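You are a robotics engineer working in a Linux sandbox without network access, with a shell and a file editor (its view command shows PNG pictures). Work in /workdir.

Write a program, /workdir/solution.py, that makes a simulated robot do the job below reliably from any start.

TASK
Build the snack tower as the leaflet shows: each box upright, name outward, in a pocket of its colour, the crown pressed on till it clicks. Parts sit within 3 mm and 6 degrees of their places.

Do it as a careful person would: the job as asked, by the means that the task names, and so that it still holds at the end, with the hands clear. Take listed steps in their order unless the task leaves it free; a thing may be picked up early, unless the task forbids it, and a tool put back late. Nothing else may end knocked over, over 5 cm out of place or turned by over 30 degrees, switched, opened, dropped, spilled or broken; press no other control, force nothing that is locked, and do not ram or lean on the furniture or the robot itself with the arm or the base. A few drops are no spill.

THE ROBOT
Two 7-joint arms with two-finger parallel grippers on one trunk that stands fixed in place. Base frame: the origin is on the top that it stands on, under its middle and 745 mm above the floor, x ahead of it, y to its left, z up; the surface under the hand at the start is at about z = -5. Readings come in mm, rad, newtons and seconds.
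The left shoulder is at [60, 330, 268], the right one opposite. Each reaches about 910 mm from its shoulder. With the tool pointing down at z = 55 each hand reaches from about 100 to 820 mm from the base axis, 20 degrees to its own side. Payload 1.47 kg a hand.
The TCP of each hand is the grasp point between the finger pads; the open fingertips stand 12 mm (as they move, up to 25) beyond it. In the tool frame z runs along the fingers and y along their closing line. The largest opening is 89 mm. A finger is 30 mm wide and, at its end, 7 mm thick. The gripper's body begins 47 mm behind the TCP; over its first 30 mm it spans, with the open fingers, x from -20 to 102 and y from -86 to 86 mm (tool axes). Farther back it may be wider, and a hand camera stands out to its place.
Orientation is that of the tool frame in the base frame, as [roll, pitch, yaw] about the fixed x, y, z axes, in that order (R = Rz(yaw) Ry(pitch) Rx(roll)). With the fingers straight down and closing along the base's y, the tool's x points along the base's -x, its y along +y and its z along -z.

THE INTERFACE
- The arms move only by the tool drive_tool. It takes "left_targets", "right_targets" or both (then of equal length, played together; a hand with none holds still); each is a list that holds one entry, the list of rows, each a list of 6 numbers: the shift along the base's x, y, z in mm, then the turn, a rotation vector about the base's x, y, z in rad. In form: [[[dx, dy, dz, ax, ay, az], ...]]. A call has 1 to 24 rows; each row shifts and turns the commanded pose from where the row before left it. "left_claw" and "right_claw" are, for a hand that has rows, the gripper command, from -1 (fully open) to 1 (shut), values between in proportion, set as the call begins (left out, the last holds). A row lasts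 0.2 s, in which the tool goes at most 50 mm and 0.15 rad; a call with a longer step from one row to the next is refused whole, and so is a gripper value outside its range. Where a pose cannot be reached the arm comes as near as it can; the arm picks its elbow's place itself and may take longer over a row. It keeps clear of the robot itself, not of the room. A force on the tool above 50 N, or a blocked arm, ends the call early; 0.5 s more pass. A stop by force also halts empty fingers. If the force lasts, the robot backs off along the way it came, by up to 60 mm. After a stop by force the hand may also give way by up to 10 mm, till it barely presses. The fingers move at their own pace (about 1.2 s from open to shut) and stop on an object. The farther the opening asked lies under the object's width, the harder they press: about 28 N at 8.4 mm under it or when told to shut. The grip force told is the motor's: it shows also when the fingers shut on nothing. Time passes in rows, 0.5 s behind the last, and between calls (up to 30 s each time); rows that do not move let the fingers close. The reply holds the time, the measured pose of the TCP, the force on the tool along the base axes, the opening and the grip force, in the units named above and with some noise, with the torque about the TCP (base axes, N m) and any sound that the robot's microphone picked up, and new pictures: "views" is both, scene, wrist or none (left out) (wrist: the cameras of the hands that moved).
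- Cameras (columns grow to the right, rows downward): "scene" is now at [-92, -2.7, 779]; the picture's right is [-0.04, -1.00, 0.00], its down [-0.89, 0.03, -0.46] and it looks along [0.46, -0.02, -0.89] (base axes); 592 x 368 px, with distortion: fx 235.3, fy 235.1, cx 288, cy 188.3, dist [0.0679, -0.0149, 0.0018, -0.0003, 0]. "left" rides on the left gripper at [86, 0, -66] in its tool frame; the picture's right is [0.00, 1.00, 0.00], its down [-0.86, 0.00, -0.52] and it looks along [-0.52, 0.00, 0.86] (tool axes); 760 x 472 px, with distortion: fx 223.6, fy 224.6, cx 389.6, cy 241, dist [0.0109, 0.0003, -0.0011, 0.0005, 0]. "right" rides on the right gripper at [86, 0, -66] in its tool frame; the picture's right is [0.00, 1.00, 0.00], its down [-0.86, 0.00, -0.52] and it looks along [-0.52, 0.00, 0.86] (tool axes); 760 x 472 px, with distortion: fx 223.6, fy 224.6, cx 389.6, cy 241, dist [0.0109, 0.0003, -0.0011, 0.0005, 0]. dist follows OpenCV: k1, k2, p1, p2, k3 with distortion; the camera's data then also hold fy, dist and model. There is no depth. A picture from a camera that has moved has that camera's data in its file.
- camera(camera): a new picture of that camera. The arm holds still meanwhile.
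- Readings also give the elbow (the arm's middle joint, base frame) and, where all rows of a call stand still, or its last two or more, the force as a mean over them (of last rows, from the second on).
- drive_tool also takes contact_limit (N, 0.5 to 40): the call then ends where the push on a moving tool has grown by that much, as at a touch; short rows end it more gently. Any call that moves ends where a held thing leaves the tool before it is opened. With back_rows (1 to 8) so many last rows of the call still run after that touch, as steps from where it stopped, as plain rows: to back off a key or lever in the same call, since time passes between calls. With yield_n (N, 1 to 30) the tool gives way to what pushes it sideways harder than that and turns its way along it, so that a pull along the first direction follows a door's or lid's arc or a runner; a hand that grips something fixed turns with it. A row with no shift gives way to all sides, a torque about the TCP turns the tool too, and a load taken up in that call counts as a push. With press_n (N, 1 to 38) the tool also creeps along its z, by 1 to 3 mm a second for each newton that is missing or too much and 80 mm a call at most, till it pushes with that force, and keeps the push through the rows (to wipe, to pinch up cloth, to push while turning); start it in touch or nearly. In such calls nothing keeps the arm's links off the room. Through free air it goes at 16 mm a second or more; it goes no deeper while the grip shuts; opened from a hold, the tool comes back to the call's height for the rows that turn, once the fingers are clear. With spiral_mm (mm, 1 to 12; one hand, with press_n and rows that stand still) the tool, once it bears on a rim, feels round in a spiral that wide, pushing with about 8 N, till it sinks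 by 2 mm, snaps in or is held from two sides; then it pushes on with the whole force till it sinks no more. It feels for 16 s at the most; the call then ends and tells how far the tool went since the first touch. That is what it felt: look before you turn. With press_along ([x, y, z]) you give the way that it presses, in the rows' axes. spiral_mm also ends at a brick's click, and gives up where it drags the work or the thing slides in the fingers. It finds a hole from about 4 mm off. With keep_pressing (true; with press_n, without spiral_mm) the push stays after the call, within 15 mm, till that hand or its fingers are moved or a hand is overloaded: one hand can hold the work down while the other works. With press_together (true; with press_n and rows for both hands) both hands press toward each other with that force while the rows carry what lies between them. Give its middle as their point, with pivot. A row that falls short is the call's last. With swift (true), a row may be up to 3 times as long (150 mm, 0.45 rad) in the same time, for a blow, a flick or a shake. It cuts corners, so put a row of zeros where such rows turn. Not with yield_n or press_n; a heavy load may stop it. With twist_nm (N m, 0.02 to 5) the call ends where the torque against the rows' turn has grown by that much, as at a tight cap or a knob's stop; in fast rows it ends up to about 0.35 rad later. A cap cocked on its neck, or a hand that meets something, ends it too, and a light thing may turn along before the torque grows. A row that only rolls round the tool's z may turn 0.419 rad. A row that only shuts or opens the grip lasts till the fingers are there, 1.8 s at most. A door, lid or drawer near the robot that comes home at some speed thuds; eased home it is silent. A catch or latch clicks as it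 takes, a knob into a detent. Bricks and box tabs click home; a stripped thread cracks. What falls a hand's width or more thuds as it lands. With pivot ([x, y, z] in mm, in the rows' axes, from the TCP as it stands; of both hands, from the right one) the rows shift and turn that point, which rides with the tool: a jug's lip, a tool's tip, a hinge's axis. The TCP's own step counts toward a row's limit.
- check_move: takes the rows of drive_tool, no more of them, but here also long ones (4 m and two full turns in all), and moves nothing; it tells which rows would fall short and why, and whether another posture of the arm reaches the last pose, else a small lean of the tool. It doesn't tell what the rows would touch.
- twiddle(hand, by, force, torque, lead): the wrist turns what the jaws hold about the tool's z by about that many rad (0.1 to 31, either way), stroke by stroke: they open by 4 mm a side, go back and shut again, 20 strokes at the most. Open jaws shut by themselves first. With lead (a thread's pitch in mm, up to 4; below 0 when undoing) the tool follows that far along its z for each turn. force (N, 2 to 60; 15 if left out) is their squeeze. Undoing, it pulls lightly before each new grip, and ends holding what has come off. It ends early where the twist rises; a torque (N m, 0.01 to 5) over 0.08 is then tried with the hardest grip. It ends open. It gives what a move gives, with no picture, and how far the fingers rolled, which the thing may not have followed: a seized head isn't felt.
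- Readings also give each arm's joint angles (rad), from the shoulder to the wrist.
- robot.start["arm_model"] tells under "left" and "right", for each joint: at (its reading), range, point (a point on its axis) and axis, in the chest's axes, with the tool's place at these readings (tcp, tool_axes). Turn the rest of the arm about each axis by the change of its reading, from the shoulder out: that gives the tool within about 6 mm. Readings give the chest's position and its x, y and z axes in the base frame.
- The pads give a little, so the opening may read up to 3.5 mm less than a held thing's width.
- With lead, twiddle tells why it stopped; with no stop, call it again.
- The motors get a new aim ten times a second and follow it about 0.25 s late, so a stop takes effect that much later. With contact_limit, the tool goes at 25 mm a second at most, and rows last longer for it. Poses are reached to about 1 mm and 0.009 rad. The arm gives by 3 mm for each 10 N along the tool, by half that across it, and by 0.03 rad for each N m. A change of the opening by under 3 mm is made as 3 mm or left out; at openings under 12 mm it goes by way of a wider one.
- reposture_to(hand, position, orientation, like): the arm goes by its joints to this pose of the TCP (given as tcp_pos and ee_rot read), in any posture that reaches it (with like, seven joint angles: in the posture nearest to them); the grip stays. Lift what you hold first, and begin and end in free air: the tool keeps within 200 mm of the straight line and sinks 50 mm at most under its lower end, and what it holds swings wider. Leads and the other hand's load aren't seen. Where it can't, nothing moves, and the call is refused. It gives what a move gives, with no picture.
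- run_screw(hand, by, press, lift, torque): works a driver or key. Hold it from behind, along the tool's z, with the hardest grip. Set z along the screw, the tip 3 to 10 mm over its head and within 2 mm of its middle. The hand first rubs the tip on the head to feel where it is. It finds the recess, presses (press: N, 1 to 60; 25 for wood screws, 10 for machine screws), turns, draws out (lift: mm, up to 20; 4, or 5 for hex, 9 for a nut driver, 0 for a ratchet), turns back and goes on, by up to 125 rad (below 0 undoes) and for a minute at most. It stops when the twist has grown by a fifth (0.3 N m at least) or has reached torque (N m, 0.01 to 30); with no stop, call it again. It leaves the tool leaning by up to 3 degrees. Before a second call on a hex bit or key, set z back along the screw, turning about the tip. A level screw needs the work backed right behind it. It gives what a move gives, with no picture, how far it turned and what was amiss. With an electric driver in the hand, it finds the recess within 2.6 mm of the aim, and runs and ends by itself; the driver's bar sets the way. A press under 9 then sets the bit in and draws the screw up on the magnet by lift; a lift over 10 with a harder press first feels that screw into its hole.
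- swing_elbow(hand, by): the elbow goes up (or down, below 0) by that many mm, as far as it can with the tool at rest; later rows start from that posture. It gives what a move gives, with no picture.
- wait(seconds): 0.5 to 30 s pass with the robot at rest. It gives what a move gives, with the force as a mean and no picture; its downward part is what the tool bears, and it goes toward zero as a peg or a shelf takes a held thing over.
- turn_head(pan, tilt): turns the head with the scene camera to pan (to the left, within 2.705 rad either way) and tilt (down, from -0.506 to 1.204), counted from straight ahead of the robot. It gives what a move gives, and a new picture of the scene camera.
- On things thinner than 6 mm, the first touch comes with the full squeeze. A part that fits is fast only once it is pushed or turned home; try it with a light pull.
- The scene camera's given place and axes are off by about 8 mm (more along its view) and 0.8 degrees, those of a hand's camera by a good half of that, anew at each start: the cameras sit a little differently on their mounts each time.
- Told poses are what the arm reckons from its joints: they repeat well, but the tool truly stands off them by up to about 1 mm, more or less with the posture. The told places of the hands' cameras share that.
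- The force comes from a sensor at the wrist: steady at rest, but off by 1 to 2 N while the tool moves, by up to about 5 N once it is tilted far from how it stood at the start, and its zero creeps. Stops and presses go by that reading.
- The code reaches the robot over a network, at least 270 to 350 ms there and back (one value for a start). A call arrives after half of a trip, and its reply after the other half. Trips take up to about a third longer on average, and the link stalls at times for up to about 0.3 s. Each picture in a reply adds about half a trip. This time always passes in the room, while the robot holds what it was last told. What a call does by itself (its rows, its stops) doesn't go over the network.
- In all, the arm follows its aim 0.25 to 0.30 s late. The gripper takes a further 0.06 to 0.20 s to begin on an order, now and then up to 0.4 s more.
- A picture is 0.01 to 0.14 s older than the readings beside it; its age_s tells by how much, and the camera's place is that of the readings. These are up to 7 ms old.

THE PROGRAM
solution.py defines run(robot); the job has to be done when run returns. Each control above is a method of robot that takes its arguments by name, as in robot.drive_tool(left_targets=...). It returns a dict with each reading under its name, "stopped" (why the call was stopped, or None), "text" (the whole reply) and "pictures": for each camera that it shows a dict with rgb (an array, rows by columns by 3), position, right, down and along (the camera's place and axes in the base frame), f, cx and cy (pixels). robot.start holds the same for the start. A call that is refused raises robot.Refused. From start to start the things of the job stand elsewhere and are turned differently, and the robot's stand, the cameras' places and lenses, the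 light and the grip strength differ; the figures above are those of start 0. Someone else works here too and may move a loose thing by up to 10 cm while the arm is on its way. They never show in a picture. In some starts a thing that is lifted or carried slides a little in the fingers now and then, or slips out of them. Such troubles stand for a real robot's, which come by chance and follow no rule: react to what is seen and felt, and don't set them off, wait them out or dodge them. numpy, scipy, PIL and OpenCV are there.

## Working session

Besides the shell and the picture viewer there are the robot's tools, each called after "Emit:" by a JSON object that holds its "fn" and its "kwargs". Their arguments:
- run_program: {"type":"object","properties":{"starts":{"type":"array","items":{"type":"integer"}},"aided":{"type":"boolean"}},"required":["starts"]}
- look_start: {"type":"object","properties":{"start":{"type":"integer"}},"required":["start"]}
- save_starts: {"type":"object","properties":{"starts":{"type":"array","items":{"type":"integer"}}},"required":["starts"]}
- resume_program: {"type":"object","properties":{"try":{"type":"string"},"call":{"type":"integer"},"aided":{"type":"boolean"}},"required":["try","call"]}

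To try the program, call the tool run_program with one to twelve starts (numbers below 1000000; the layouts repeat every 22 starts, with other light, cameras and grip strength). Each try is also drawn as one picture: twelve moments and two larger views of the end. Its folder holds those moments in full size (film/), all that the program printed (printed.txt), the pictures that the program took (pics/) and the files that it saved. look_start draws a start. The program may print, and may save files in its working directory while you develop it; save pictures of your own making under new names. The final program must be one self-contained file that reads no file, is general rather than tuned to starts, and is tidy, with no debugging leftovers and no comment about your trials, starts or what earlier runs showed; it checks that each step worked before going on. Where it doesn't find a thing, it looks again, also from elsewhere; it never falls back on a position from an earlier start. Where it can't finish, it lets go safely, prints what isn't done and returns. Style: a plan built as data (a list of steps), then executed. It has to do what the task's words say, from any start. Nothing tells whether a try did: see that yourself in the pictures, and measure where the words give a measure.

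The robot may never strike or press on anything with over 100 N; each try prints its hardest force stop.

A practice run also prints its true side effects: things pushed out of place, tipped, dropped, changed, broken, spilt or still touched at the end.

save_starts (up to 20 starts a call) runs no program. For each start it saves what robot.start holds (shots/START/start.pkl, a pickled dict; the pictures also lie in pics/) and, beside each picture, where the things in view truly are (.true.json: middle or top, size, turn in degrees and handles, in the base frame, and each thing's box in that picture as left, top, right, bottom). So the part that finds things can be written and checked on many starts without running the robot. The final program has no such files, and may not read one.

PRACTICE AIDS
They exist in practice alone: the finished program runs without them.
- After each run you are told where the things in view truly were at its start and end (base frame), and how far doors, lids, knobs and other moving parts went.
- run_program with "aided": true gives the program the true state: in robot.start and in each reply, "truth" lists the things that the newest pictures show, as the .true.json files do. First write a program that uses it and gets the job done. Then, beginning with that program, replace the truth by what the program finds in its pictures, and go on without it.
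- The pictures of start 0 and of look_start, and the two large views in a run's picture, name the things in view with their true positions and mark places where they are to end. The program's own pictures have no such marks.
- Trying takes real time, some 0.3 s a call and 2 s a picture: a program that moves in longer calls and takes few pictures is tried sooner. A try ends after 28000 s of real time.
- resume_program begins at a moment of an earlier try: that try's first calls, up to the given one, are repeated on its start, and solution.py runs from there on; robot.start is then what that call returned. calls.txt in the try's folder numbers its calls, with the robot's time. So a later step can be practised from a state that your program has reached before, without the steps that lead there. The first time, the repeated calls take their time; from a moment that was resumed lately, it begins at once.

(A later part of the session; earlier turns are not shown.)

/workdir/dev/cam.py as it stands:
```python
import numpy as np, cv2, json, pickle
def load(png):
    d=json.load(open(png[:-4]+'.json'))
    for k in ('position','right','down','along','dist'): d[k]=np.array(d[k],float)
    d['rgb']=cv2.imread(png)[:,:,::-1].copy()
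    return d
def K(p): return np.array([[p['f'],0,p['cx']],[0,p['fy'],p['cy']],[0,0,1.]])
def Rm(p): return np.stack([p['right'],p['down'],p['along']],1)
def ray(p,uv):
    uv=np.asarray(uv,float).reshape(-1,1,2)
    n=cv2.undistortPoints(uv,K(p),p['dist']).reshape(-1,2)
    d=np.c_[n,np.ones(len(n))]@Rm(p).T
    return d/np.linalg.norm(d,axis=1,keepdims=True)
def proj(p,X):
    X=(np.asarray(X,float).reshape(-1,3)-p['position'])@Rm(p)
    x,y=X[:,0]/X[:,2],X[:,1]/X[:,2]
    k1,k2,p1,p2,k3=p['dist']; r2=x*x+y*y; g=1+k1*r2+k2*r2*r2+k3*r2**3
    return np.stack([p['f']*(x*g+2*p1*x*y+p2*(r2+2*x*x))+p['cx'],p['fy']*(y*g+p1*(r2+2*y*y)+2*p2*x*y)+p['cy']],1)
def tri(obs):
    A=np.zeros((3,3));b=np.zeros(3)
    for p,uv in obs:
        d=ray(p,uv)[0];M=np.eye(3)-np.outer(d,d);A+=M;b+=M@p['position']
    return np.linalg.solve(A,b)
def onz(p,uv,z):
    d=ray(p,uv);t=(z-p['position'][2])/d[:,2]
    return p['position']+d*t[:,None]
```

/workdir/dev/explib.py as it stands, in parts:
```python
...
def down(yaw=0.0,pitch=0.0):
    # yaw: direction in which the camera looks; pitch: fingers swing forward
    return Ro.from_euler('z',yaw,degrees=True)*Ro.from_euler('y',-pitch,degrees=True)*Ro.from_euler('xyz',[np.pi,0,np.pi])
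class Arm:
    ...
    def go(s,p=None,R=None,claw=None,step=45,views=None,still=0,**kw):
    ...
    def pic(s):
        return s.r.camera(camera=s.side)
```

Emit:
{"fn": "run_program", "kwargs": {"starts": [0], "aided": true}}

```text
start 0: the program ran to its end; ended at 66 s after 42 calls; force stops 0; side effects: none; picture: runs/004_start0/film.png
truly, at the start (base frame, mm): tower base middle [293.0, 7.0, 10.0], turned -77.0 degrees; tower drum middle [428.0, 194.0, 43.0], turned 77.0 degrees; upper tier middle [506.0, -117.0, 36.0], turned -77.0 degrees; wafer snack box middle [213.0, 163.0, 33.0], turned -170.0 degrees; cracker snack box middle [269.0, 173.0, 33.0], turned 111.0 degrees; wafer snack box middle [126.0, 27.0, 33.0], turned -55.0 degrees; cracker snack box middle [169.0, 228.0, 33.0], turned 25.0 degrees; wafer snack box middle [179.0, 298.0, 33.0], turned -112.0 degrees; cracker snack box middle [369.0, 402.0, 33.0], turned 99.0 degrees; wafer snack box middle [459.0, 1.0, 33.0], turned -64.0 degrees; cracker snack box middle [110.0, 81.0, 33.0], turned 32.0 degrees; coconut snack box middle [69.0, 198.0, 26.0], turned -138.0 degrees; coconut snack box middle [253.0, 347.0, 26.0], turned -79.0 degrees; coconut snack box middle [424.0, 342.0, 26.0], turned -135.0 degrees; coconut snack box middle [256.0, 233.0, 26.0], turned 179.0 degrees; large ribbon hoop middle [336.0, -205.0, 14.0], turned -77.0 degrees
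truly, at the end (base frame, mm): tower base middle [293.0, 7.0, 10.0], turned -77.0 degrees; tower drum middle [428.0, 194.0, 43.0], turned 77.0 degrees; upper tier middle [506.0, -117.0, 36.0], turned -77.0 degrees; wafer snack box middle [213.0, 163.0, 33.0], turned -170.0 degrees; cracker snack box middle [269.0, 173.0, 33.0], turned 111.0 degrees; wafer snack box middle [126.0, 27.0, 33.0], turned -55.0 degrees; cracker snack box middle [169.0, 228.0, 33.0], turned 25.0 degrees; wafer snack box middle [179.0, 298.0, 33.0], turned -112.0 degrees; cracker snack box middle [369.0, 402.0, 33.0], turned 99.0 degrees; wafer snack box middle [459.0, 1.0, 33.0], turned -64.0 degrees; cracker snack box middle [110.0, 81.0, 33.0], turned 32.0 degrees; coconut snack box middle [69.0, 198.0, 26.0], turned -138.0 degrees; coconut snack box middle [253.0, 347.0, 26.0], turned -79.0 degrees; coconut snack box middle [424.0, 342.0, 26.0], turned -135.0 degrees; coconut snack box middle [256.0, 233.0, 26.0], turned 179.0 degrees; large ribbon hoop middle [336.0, -205.0, 14.0], turned -77.0 degrees
0, -205.0, 14.0], [170.0, 182.0, 38.0], -77.0)]
right at [ 205. -284.   60.] err [16.8 58.4 59.1] rot [-0.17  0.21 -0.18] t 63.2 F [0.2, -0.2, 0.2] gap 88.8 q [1.843, -2.025, -1.058, 2.946, -1.148, 2.115, -3.063]
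time: 63.2
left_tcp_pos: [299.4, 400.3, 300.1]
left_ee_rot: [-3.14, 0.0, 3.141]
left_ft_force: [0.0, 0.3, -0.1]
left_moment: [-0.06, 0.0, 0.0]
left_finger_gap: 88.8
left_grasp_force: 0.0
left_joint angles: [1.246, -1.433, -0.672, 2.391, -0.75, 2.012, -2.384]
left_elbow: [0.1, 610.0, 348.9]
right_tcp_pos: [221.8, -225.6, 119.1]
right_ee_rot: [3.138, -0.003, -1.574]
right_ft_force: [0.2, -0.2, 0.2]
right_moment: [0.03, 0.03, 0.01]
right_finger_gap: 88.8
right_grasp_force: 0.0
right_joint angles: [1.843, -2.025, -1.058, 2.946, -1.148, 2.115, -3.063]
right_elbow: [178.1, -581.9, 163.3]
right hand out of reach, approached as far as the arm can: row 1 (row 1: joint 2, 7 at its end (1 is at the shoulder); short by 42.0 mm and 0.0 rad)
right joints allow a turn about the tool's z of: [6.283, 0.0]
chest position: [0.0, -0.1, 268.0]
chest axes: [[1.0, 0.0, 0.0], [0.0, 1.0, 0.0], [0.0, 0.0, 1.0]]
head pan, tilt: [-0.04, 1.096]
[('tower base', [293.0, 7.0, 10.0], [190.0, 190.0, 30.0], -77.0), ('tower drum', [428.0, 194.0, 43.0], [56.0, 56.0, 96.0], 77.0), ('upper tier', [506.0, -117.0, 36.0], [122.0, 122.0, 82.0], -77.0), ('large ribbon hoop', [336.0, -205.0, 14.0], [170.0, 182.0, 38.0], -77.0)]
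right at [ 205. -284.  200.] err [ 1.4  5.3 -6.5] rot [-0.11 -0.09 -0.18] t 65.3 F [-0.1, -0.1, 0.0] gap 88.8 q [1.887, -2.007, -0.637, 2.831, -0.763, 2.248, -3.06]
time: 65.3
left_tcp_pos: [299.5, 400.2, 300.1]
left_ee_rot: [-3.14, 0.0, 3.141]
left_ft_force: [0.0, 0.1, 0.0]
left_moment: [-0.03, 0.0, 0.0]
left_finger_gap: 88.8
left_grasp_force: 0.0
left_joint angles: [1.246, -1.433, -0.672, 2.389, -0.75, 2.012, -2.384]
left_elbow: [0.1, 610.0, 348.9]
right_tcp_pos: [206.4, -278.7, 193.5]
right_ee_rot: [-3.14, -0.002, -1.574]
right_ft_force: [-0.1, -0.1, 0.0]
right_moment: [0.02, -0.01, 0.0]
right_finger_gap: 88.8
right_grasp_force: 0.0
right_joint angles: [1.887, -2.007, -0.637, 2.831, -0.763, 2.248, -3.06]
right_elbow: [177.0, -590.0, 182.1]
right hand out of reach, approached as far as the arm can: row 3 (row 3: the arm would meet the robot's body; short by 8.0 mm and 0.0 rad)
right joints allow a turn about the tool's z of: [0.524, 0.0]
chest position: [0.0, -0.1, 268.0]
chest axes: [[1.0, 0.0, 0.0], [0.0, 1.0, 0.0], [0.0, 0.0, 1.0]]
head pan, tilt: [-0.04, 1.096]
```

```bash
cd /workdir/runs/004_start0; ls . pics film | tr '\n' ' '; grep -E "^(left|right) at" printed.txt; grep -oE "\('(small|crown|top|[a-z ]*)[^']*', \[[^]]*\], \[[^]]*\], [-0-9.]*" printed.txt | sort | uniq -c; head -5 calls.txt | cut -c1-300
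```

```text
.: calls.txt film film.png pics printed.txt solution.py  film: 00_0s.png 01_5s.png 02_12s.png 03_20s.png 04_26s.png 05_33s.png 06_44s.png 07_50s.png 08_59s.png 09_65s.png 10_66s.png 11_66s.png  pics: 000_left.json 000_left.png 000_right.json 000_right.png 000_scene.json 000_scene.png 003_left.json 003_left.png 006_left.json 006_left.png 008_left.json 008_left.png 011_left.json 011_left.png 013_left.json 013_left.png 016_left.json 016_left.png 018_left.json 018_left.png 021_left.json 021_left.png 025_right.json 025_right.png 027_right.json 027_right.png 029_right.json 029_right.png 032_right.json 032_right.png 035_right.json 035_right.png 037_right.json 037_right.png 039_right.json 039_right.png 042_right.json 042_right.png 045_right.json 045_right.png 047_right.json 047_right.png 049_right.json 049_right.png 052_scene.json 052_scene.png right at [ 400. -250.  300.] err [ 0.5 -0.1  0.2] rot [0. 0. 0.] t 2.7 F [0.1, 0.1, 0.2] gap 88.8 q [0.295, -0.44, -0.052, 2.257, -0.023, 1.325, -2.889]
left at [632.5 254.7 303.1] err [-1.   0.2  0.4] rot [0.25 0.29 0.12] t 4.8 F [0.9, 0.3, -2.0] gap 88.8 q [1.82, -0.438, -1.44, 2.009, -1.037, 0.871, -2.042]
left at [567.7 240.7 220.9] err [-0.3 -0.1 -0.5] rot [ 0.18 -0.02  0.13] t 6.8 F [0.9, 0.3, -2.2] gap 88.8 q [1.597, -0.41, -1.283, 2.327, -1.211, 0.707, -1.78]
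left at [350. 275. 200.] err [-0.9 -0.6  0.4] rot [-0.32 -0.52 -0.02] t 9.2 F [-0.4, 0.3, -0.3] gap 88.8 q [1.278, -1.014, -0.888, 2.602, -0.737, 1.382, -2.279]
left at [350. 275. 170.] err [-0.1 -0.5  0.1] rot [-0.03  0.06  0.02] t 12.2 F [0.0, 0.4, -0.1] gap 88.8 q [1.073, -0.794, -0.82, 2.677, -0.607, 1.15, -1.389]
left at [350. 275. 170.] err [-0.3  0.1 -0.4] rot [-0.08 -0.09 -0.08] t 16.6 F [0.0, 0.3, -0.1] gap 88.8 q [1.593, -1.447, -1.058, 2.606, -1.063, 1.712, -3.063]
left at [428. 194. 150.] err [ 0.   0.  -0.4] rot [-0.09 -0.17  0.09] t 19.7 F [-0.1, 0.1, -0.1] gap 88.8 q [1.923, -1.098, -1.312, 2.353, -1.061, 1.407, -1.984]
left at [250. 200. 130.] err [-0.1  0.4  0.1] rot [-0.21 -0.4   0.21] t 21.9 F [0.0, 0.2, -0.4] gap 88.8 q [1.59, -1.302, -0.977, 2.896, -0.944, 1.44, -1.752]
left at [200. 200. 130.] err [-0.1 -0.2 -0.4] rot [-0.17  0.02 -0.1 ] t 25.8 F [0.1, 0.0, -0.2] gap 88.8 q [1.792, -1.676, -0.97, 2.972, -0.991, 1.766, -3.065]
left at [300. 400. 300.] err [-0.6  0.4  0. ] rot [-0.21  0.11  0.21] t 29.6 F [0.0, 0.1, -0.2] gap 88.8 q [1.246, -1.433, -0.674, 2.389, -0.75, 2.012, -2.381]
right at [680.6  48.1 304.4] err [ 0.7 -1.   1. ] rot [-0.1   0.05 -0.02] t 33.3 F [-0.2, -0.4, -0.5] gap 88.8 q [0.508, 0.599, 0.119, 1.141, -0.253, 1.005, -2.7]
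right at [615.8  34.1 222.1] err [ 1.2  0.8 -0.1] rot [-0.1   0.05 -0.02] t 36.2 F [0.1, -0.1, -0.5] gap 88.8 q [0.515, 0.403, 0.117, 1.676, -0.319, 0.681, -2.562]
right at [598.2 -13.1 186.9] err [0.7 0.3 0. ] rot [ 0.04 -0.03 -0.03] t 38.2 F [-0.1, -0.3, -0.5] gap 88.8 q [0.454, 0.312, 0.108, 1.916, -0.33, 0.52, -2.581]
right at [567.9 110.5 186.9] err [ 1.7 -1.   0.2] rot [ 0.04 -0.03 -0.03] t 41.0 F [0.2, -0.3, -0.3] gap 88.8 q [0.688, 0.478, 0.082, 1.653, -0.407, 0.665, -2.353]
right at [ 506. -117.  140.] err [ 1.1  0.  -0.4] rot [ 0.21 -0.11  0.32] t 44.4 F [-0.1, -0.1, 0.2] gap 88.8 q [0.333, 0.187, 0.115, 2.08, -0.026, 0.871, -2.683]
right at [ 560. -263.  100.] err [ 1.4  0.4 -0.4] rot [ 0.09 -0.11  0.09] t 46.6 F [0.2, 0.4, 0.6] gap 88.8 q [0.166, 0.286, -0.035, 2.073, 0.017, 0.78, -3.023]
right at [ 336. -205.  120.] err [ 0.4 -0.2 -0.6] rot [-0.03 -0.23  0.09] t 49.4 F [0.3, -0.1, 0.2] gap 88.8 q [0.325, -0.408, 0.108, 2.779, 0.059, 0.768, -2.763]
right at [293.   7. 120.] err [ 1.6 -0.4 -0.6] rot [-0.03 -0.23  0.09] t 52.6 F [-0.2, -0.3, 0.2] gap 88.8 q [0.524, -0.037, 0.438, 2.421, 0.019, 0.752, -2.196]
right at [293.   7. 120.] err [1.2 0.1 0. ] rot [-0.17  0.21 -0.18] t 59.0 F [0.2, -0.3, 0.4] gap 88.8 q [2.566, -0.819, -1.48, 2.339, -0.93, 1.133, -3.06]
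right at [ 205. -284.  120.] err [18.  59.2  0.6] rot [ 0.11  0.15 -0.3 ] t 61.6 F [-0.1, 0.0, 0.2] gap 88.8 q [1.843, -2.026, -1.054, 2.944, -1.148, 2.114, -3.065]
right at [ 205. -284.   60.] err [16.8 58.4 59.1] rot [-0.17  0.21 -0.18] t 63.2 F [0.2, -0.2, 0.2] gap 88.8 q [1.843, -2.025, -1.058, 2.946, -1.148, 2.115, -3.063]
right at [ 205. -284.  200.] err [ 1.4  5.3 -6.5] rot [-0.11 -0.09 -0.18] t 65.3 F [-0.1, -0.1, 0.0] gap 88.8 q [1.887, -2.007, -0.637, 2.831, -0.763, 2.248, -3.06]
     19 ('large ribbon hoop', [336.0, -205.0, 14.0], [170.0, 182.0, 38.0], -77.0
     19 ('tower base', [293.0, 7.0, 10.0], [190.0, 190.0, 30.0], -77.0
     19 ('tower drum', [428.0, 194.0, 43.0], [56.0, 56.0, 96.0], 77.0
     19 ('upper tier', [506.0, -117.0, 36.0], [122.0, 122.0, 82.0], -77.0
1 2.7 s drive_tool
2 4.8 s drive_tool
3 5.2 s camera
4 6.8 s drive_tool
5 7.2 s camera
```

View /workdir/runs/004_start0/film.png

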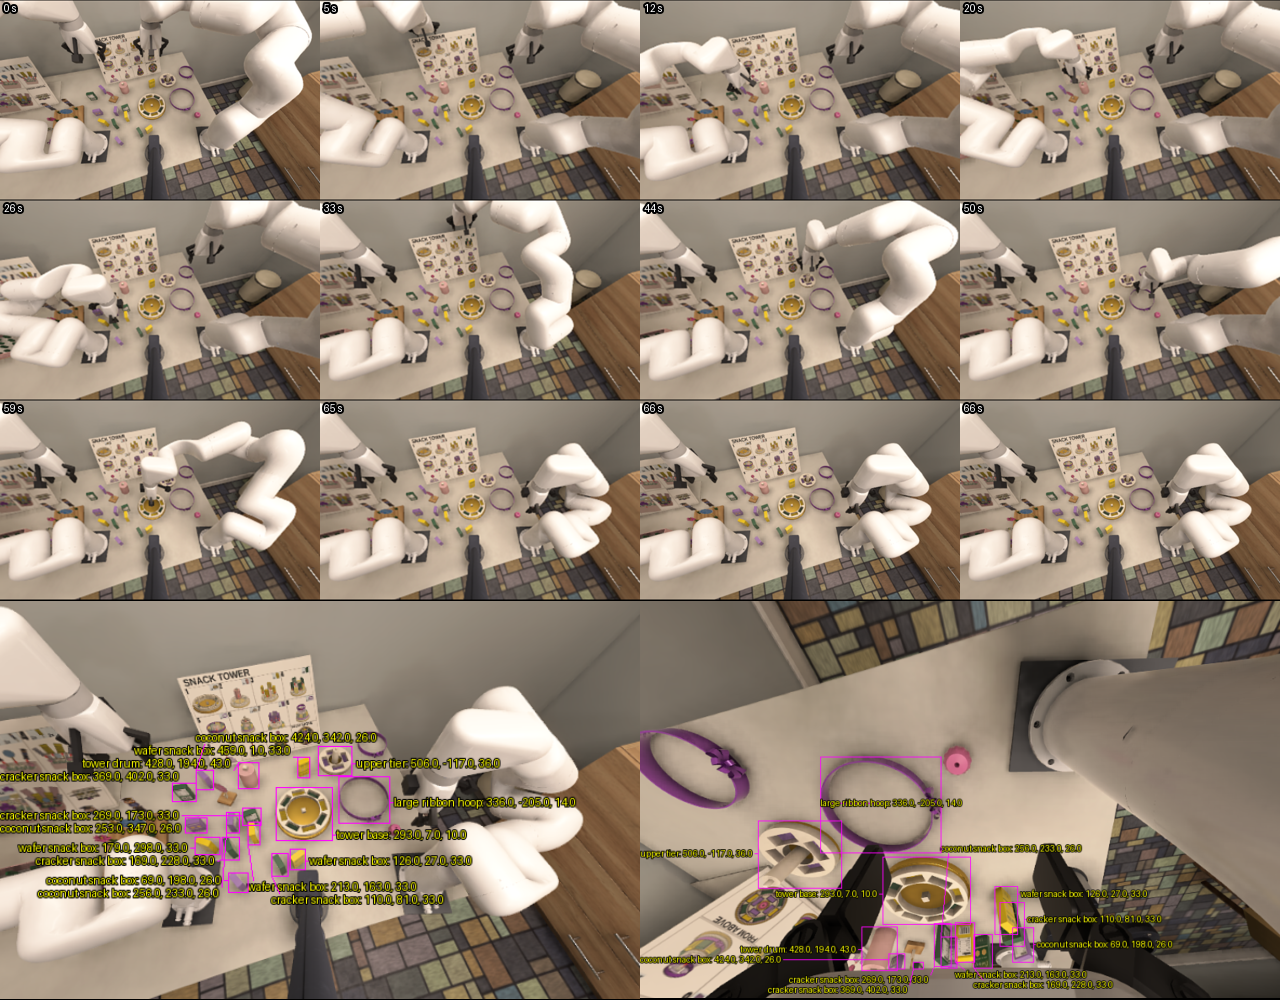

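```bash
cd /workdir/dev; cat > mont.py <<'EOF'
import sys,cv2,numpy as np
def mont(files,out,cols=2,scale=1.0,flip=True,crop=None):
    ims=[]
    for f in files:
        im=cv2.imread(f) if isinstance(f,str) else f
        if crop: im=im[crop[1]:crop[3],crop[0]:crop[2]]
        if flip: im=im[::-1,::-1]
        im=cv2.resize(im,None,fx=scale,fy=scale,interpolation=cv2.INTER_CUBIC if scale>1 else cv2.INTER_AREA)
        if isinstance(f,str): cv2.putText(im,f.split('/')[-1][:-4],(3,14),0,0.5,(0,0,255),1)
        ims.append(im)
    h=max(i.shape[0] for i in ims);w=max(i.shape[1] for i in ims)
    ims=[cv2.copyMakeBorder(i,0,h-i.shape[0],0,w-i.shape[1],cv2.BORDER_CONSTANT) for i in ims]
    while len(ims)%cols: ims.append(ims[0]*0)
    cv2.imwrite(out,np.vstack([np.hstack(ims[i:i+cols]) for i in range(0,len(ims),cols)]))
EOF
python3 -c "
from cam import *
from mont import mont
P='../runs/004_start0/pics/'
BR=np.array([593,-79,-5.]);BL=np.array([492,333,-5.]);TL=np.array([677,373,230.])
def rect(f,u0,u1,v0,v1,s=3.6):
    p=load(P+f+'.png')
    U,V=np.meshgrid(np.linspace(u0,u1,int((u1-u0)*424*s)),np.linspace(v1,v0,int((v1-v0)*300*s)))
    X=BL+U[...,None]*(BR-BL)+V[...,None]*(TL-BL)
    uv=proj(p,X).reshape(*U.shape,2).astype(np.float32)
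    return cv2.remap(p['rgb'][:,:,::-1],uv,None,cv2.INTER_CUBIC)
mont([rect('003_left',0,.55,.3,.9),rect('025_right',.45,1,.3,.9),rect('006_left',0,.55,0,.6),rect('029_right',.45,1,0,.6)],'/tmp/a.png',flip=False)
"
```

```text
(no output)
```

View /tmp/a.png

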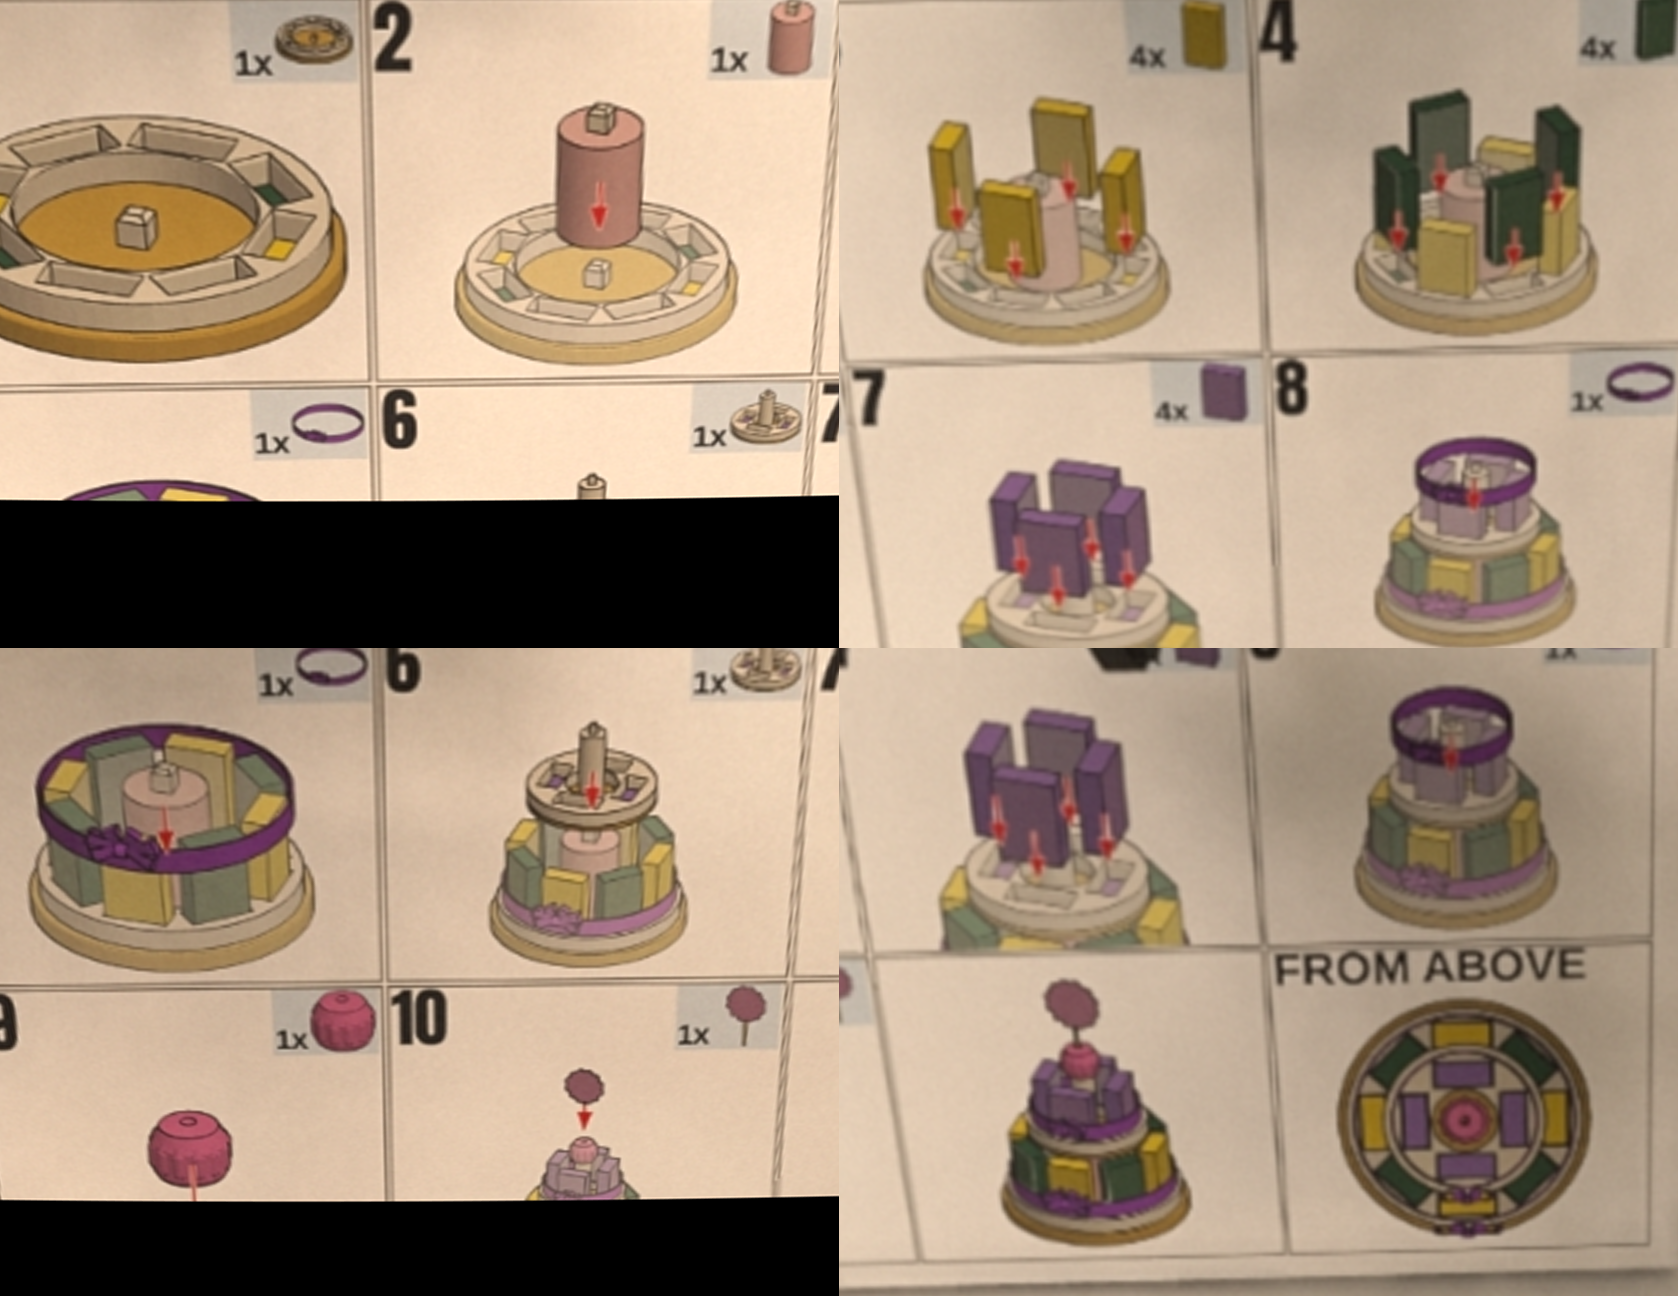

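```bash
cd /workdir/dev; python3 -c "
from mont import mont
P='../runs/004_start0/pics/'
mont([P+f+'_left.png' for f in ['008','011','013','016','018','021']],'/tmp/a.png',scale=1.2)
mont([P+f+'_right.png' for f in ['035','037','039','042','045','047']],'/tmp/b.png',scale=1.2)
"
```

```text
(no output)
```

View /tmp/a.png

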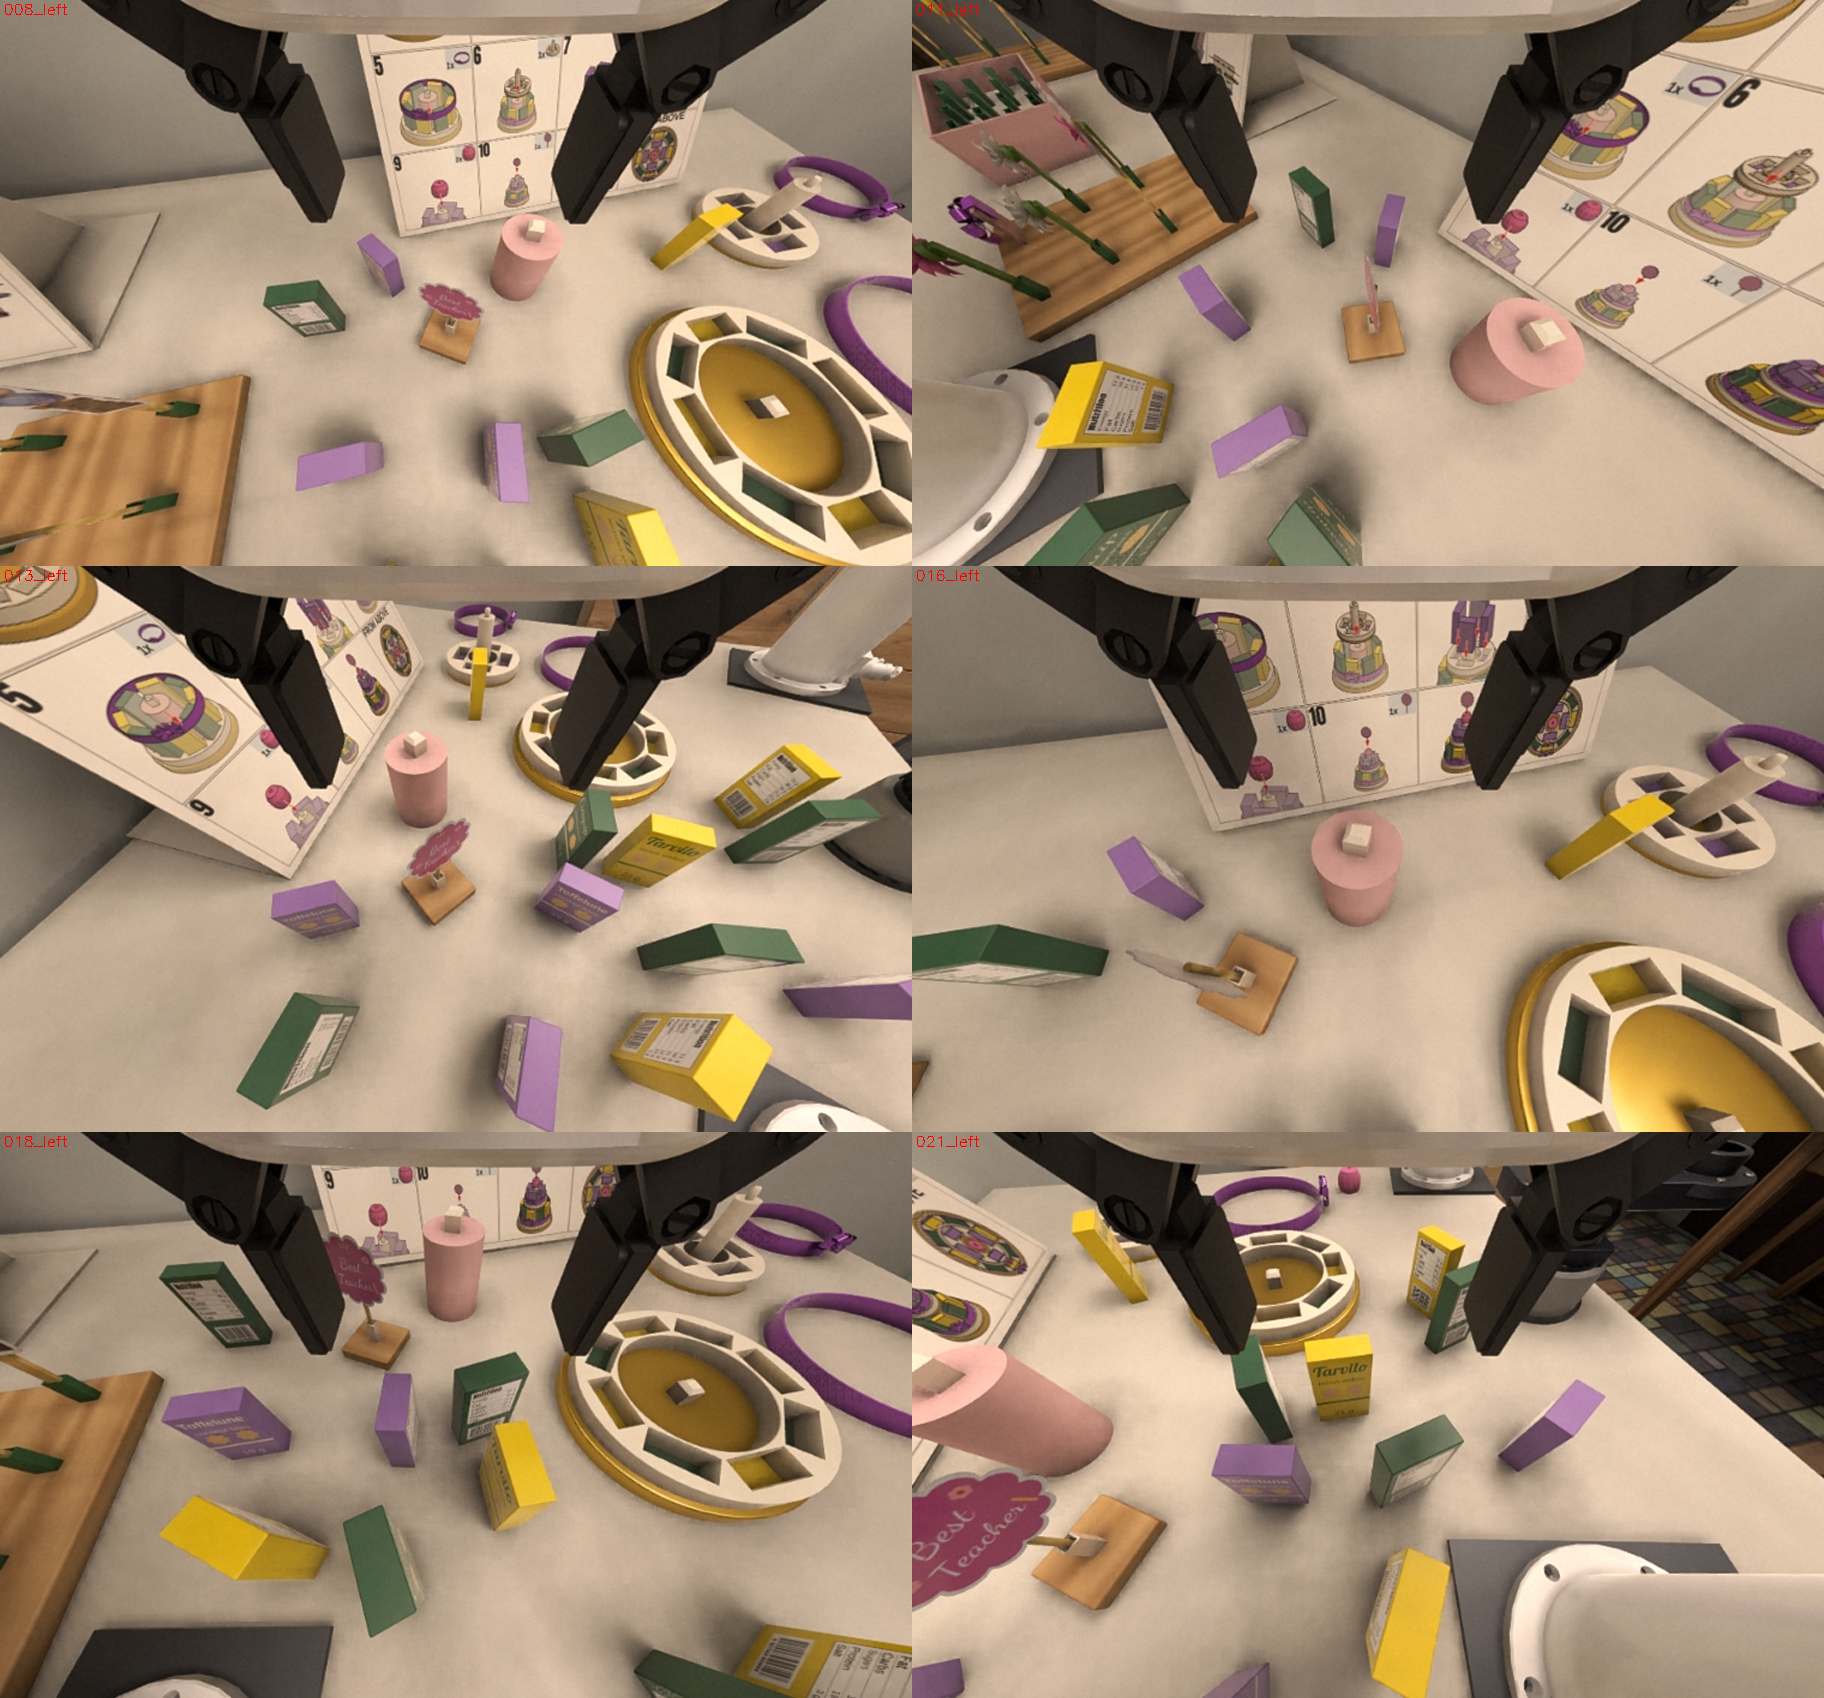

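View /tmp/b.png

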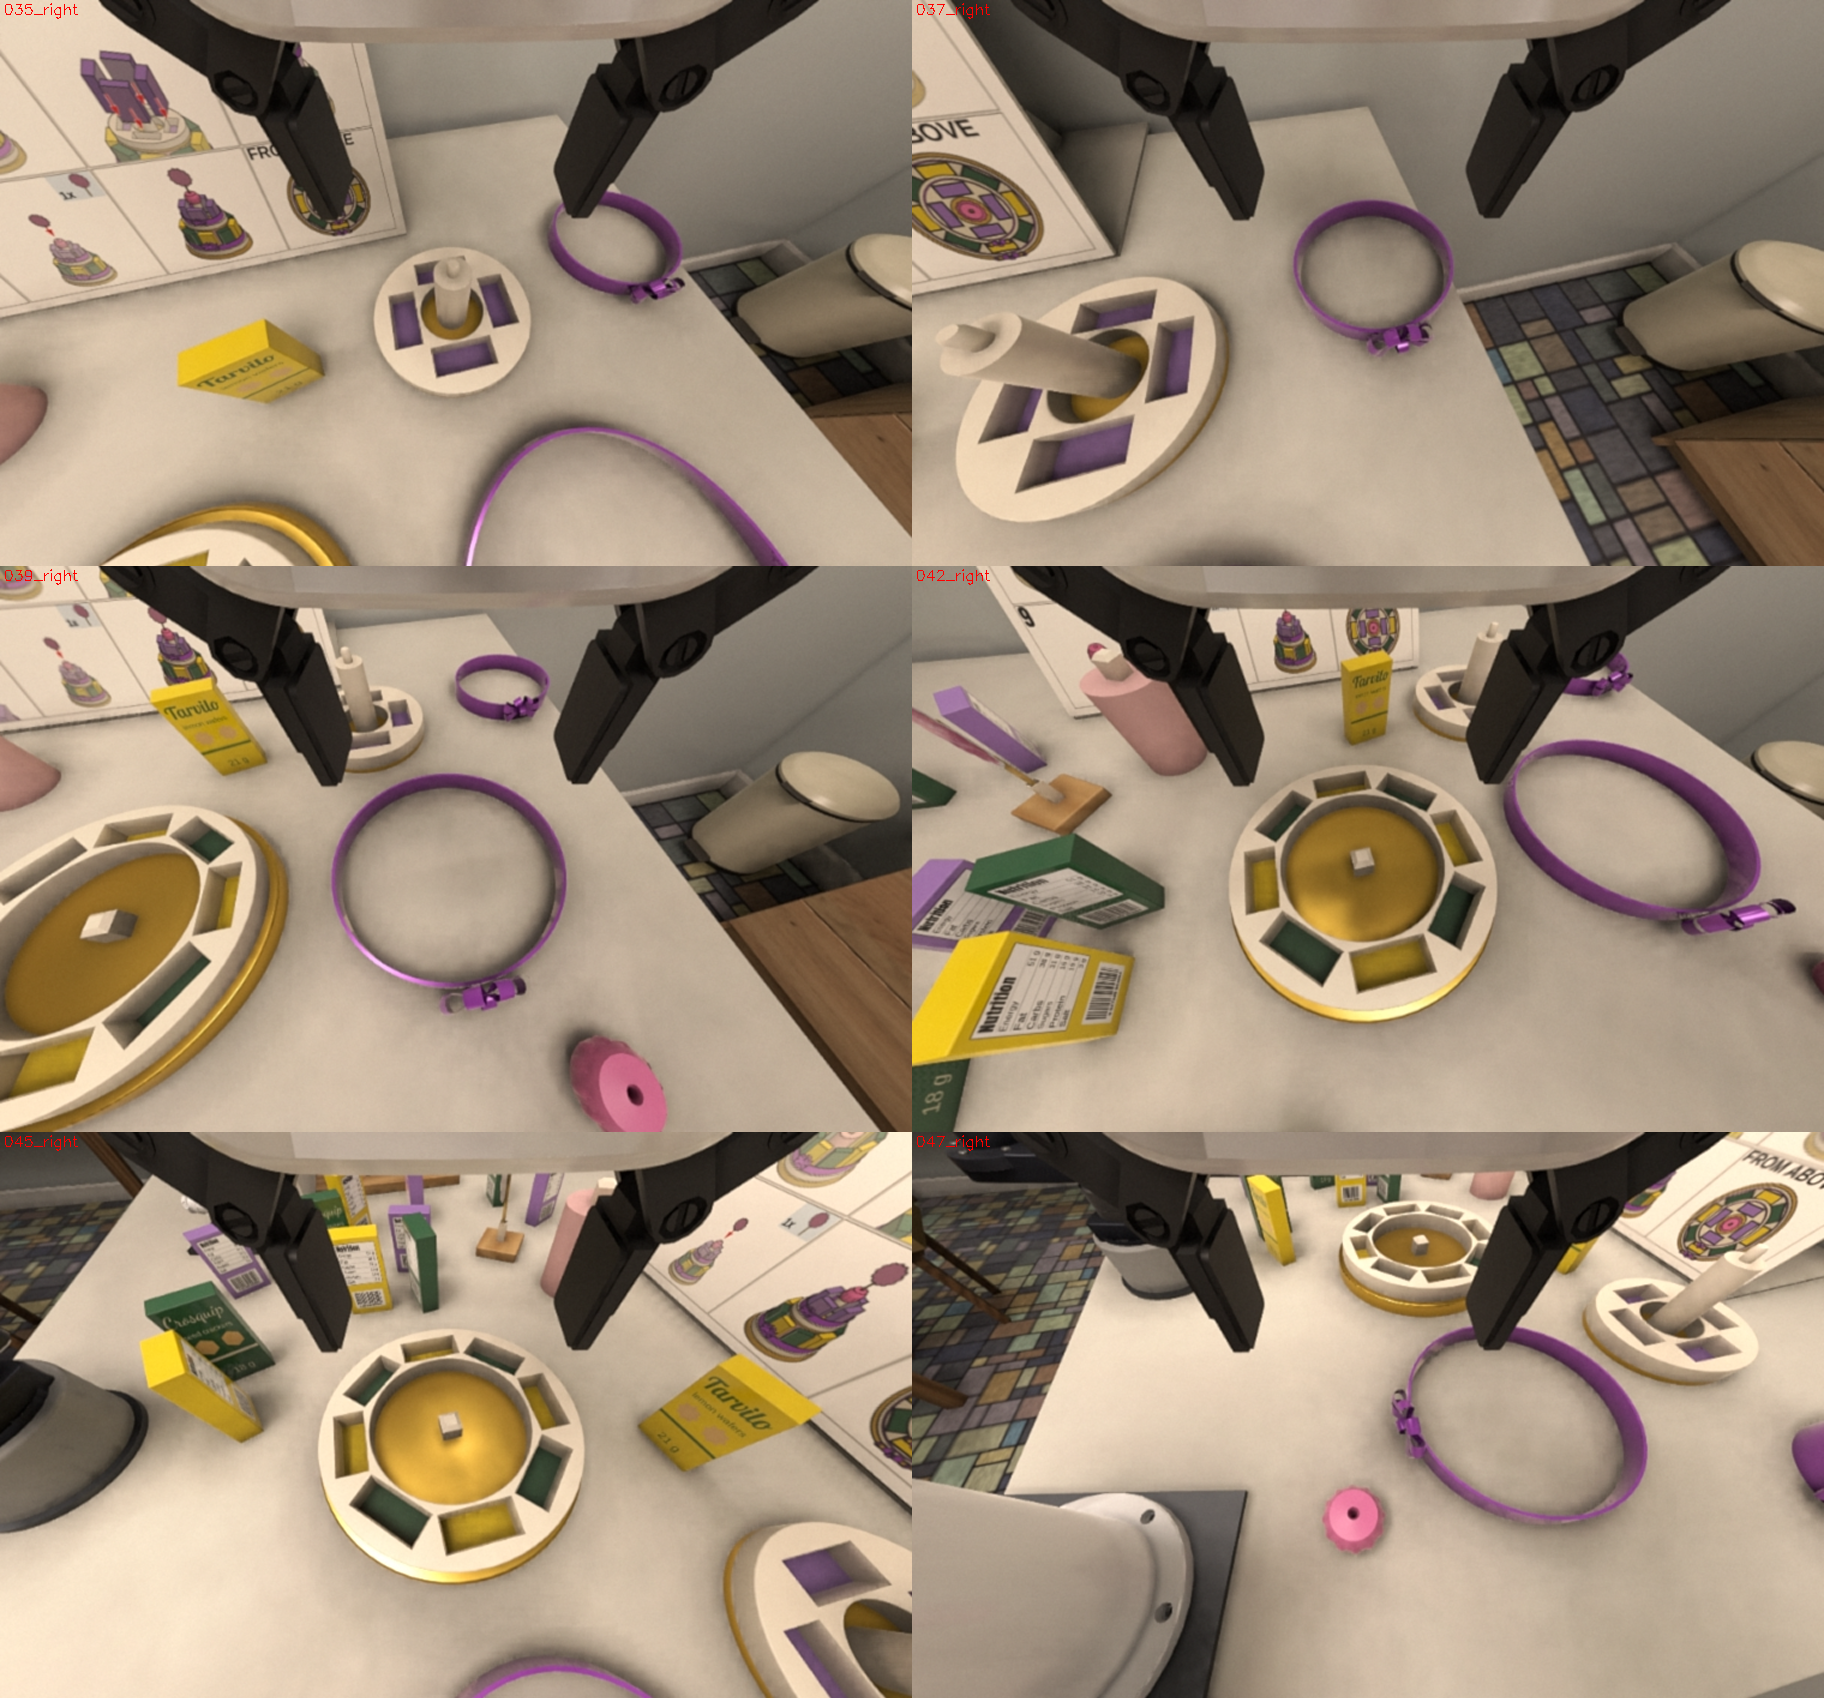

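```bash
cd /workdir; cat dev/explib.py > solution.py; cat >> solution.py <<'EOF'
def run(robot):
    L=Arm(robot,'left');R=Arm(robot,'right')
    log=[]
    def shot(a,tag):
        r=a.pic();p=r['pictures'][a.side]
        log.append(dict(tag=tag,side=a.side,pic=p,pos=a.last[a.side+'_tcp_pos'],rot=a.last[a.side+'_ee_rot'],gap=a.last[a.side+'_finger_gap'],reply={k:v for k,v in r.items() if k!='pictures'}))
    R.go([300,-500,330],down(-60))
    def orbit(tag,x,y,z,yaws,fwd=0,pitch=0):
        for w in yaws:
            a=np.radians(w)
            L.go([x+fwd*np.cos(a),y+fwd*np.sin(a),z],down(w,pitch),still=1);shot(L,tag)
    orbit('drum',428,194,125,[0,90,180],20)
    L.go([347,275,150])
    orbit('topper',347,275,135,[240,180,120,60,0],0)
    orbit('topper',347,275,135,[-30],-20,25)
    L.go([293,7,170],down(0))
    orbit('base',293,7,110,[0,90,180,270],20)
    orbit('base',293,7,70,[200,110,20],30)
    orbit('base',293,7,110,[20],30,25)
    orbit('base',293,7,110,[20],60,-25)
    L.go([293,7,170],down(0))
    L.go([490,-110,170],down(0))
    orbit('tier',496,-107,105,[-30,60,150,240],10)
    L.go([336,-205,150])
    orbit('hoop',336,-205,70,[200,110,20],10)
    orbit('bow',270,-215,60,[20,-40],0)
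    orbit('crown',210,-274,55,[-40,60,150,220],0)
    L.go([250,-200,200])
    pickle.dump(log,open('log.pkl','wb'))
    print(log[-1]['reply'])
EOF
```

```text
(no output)
```

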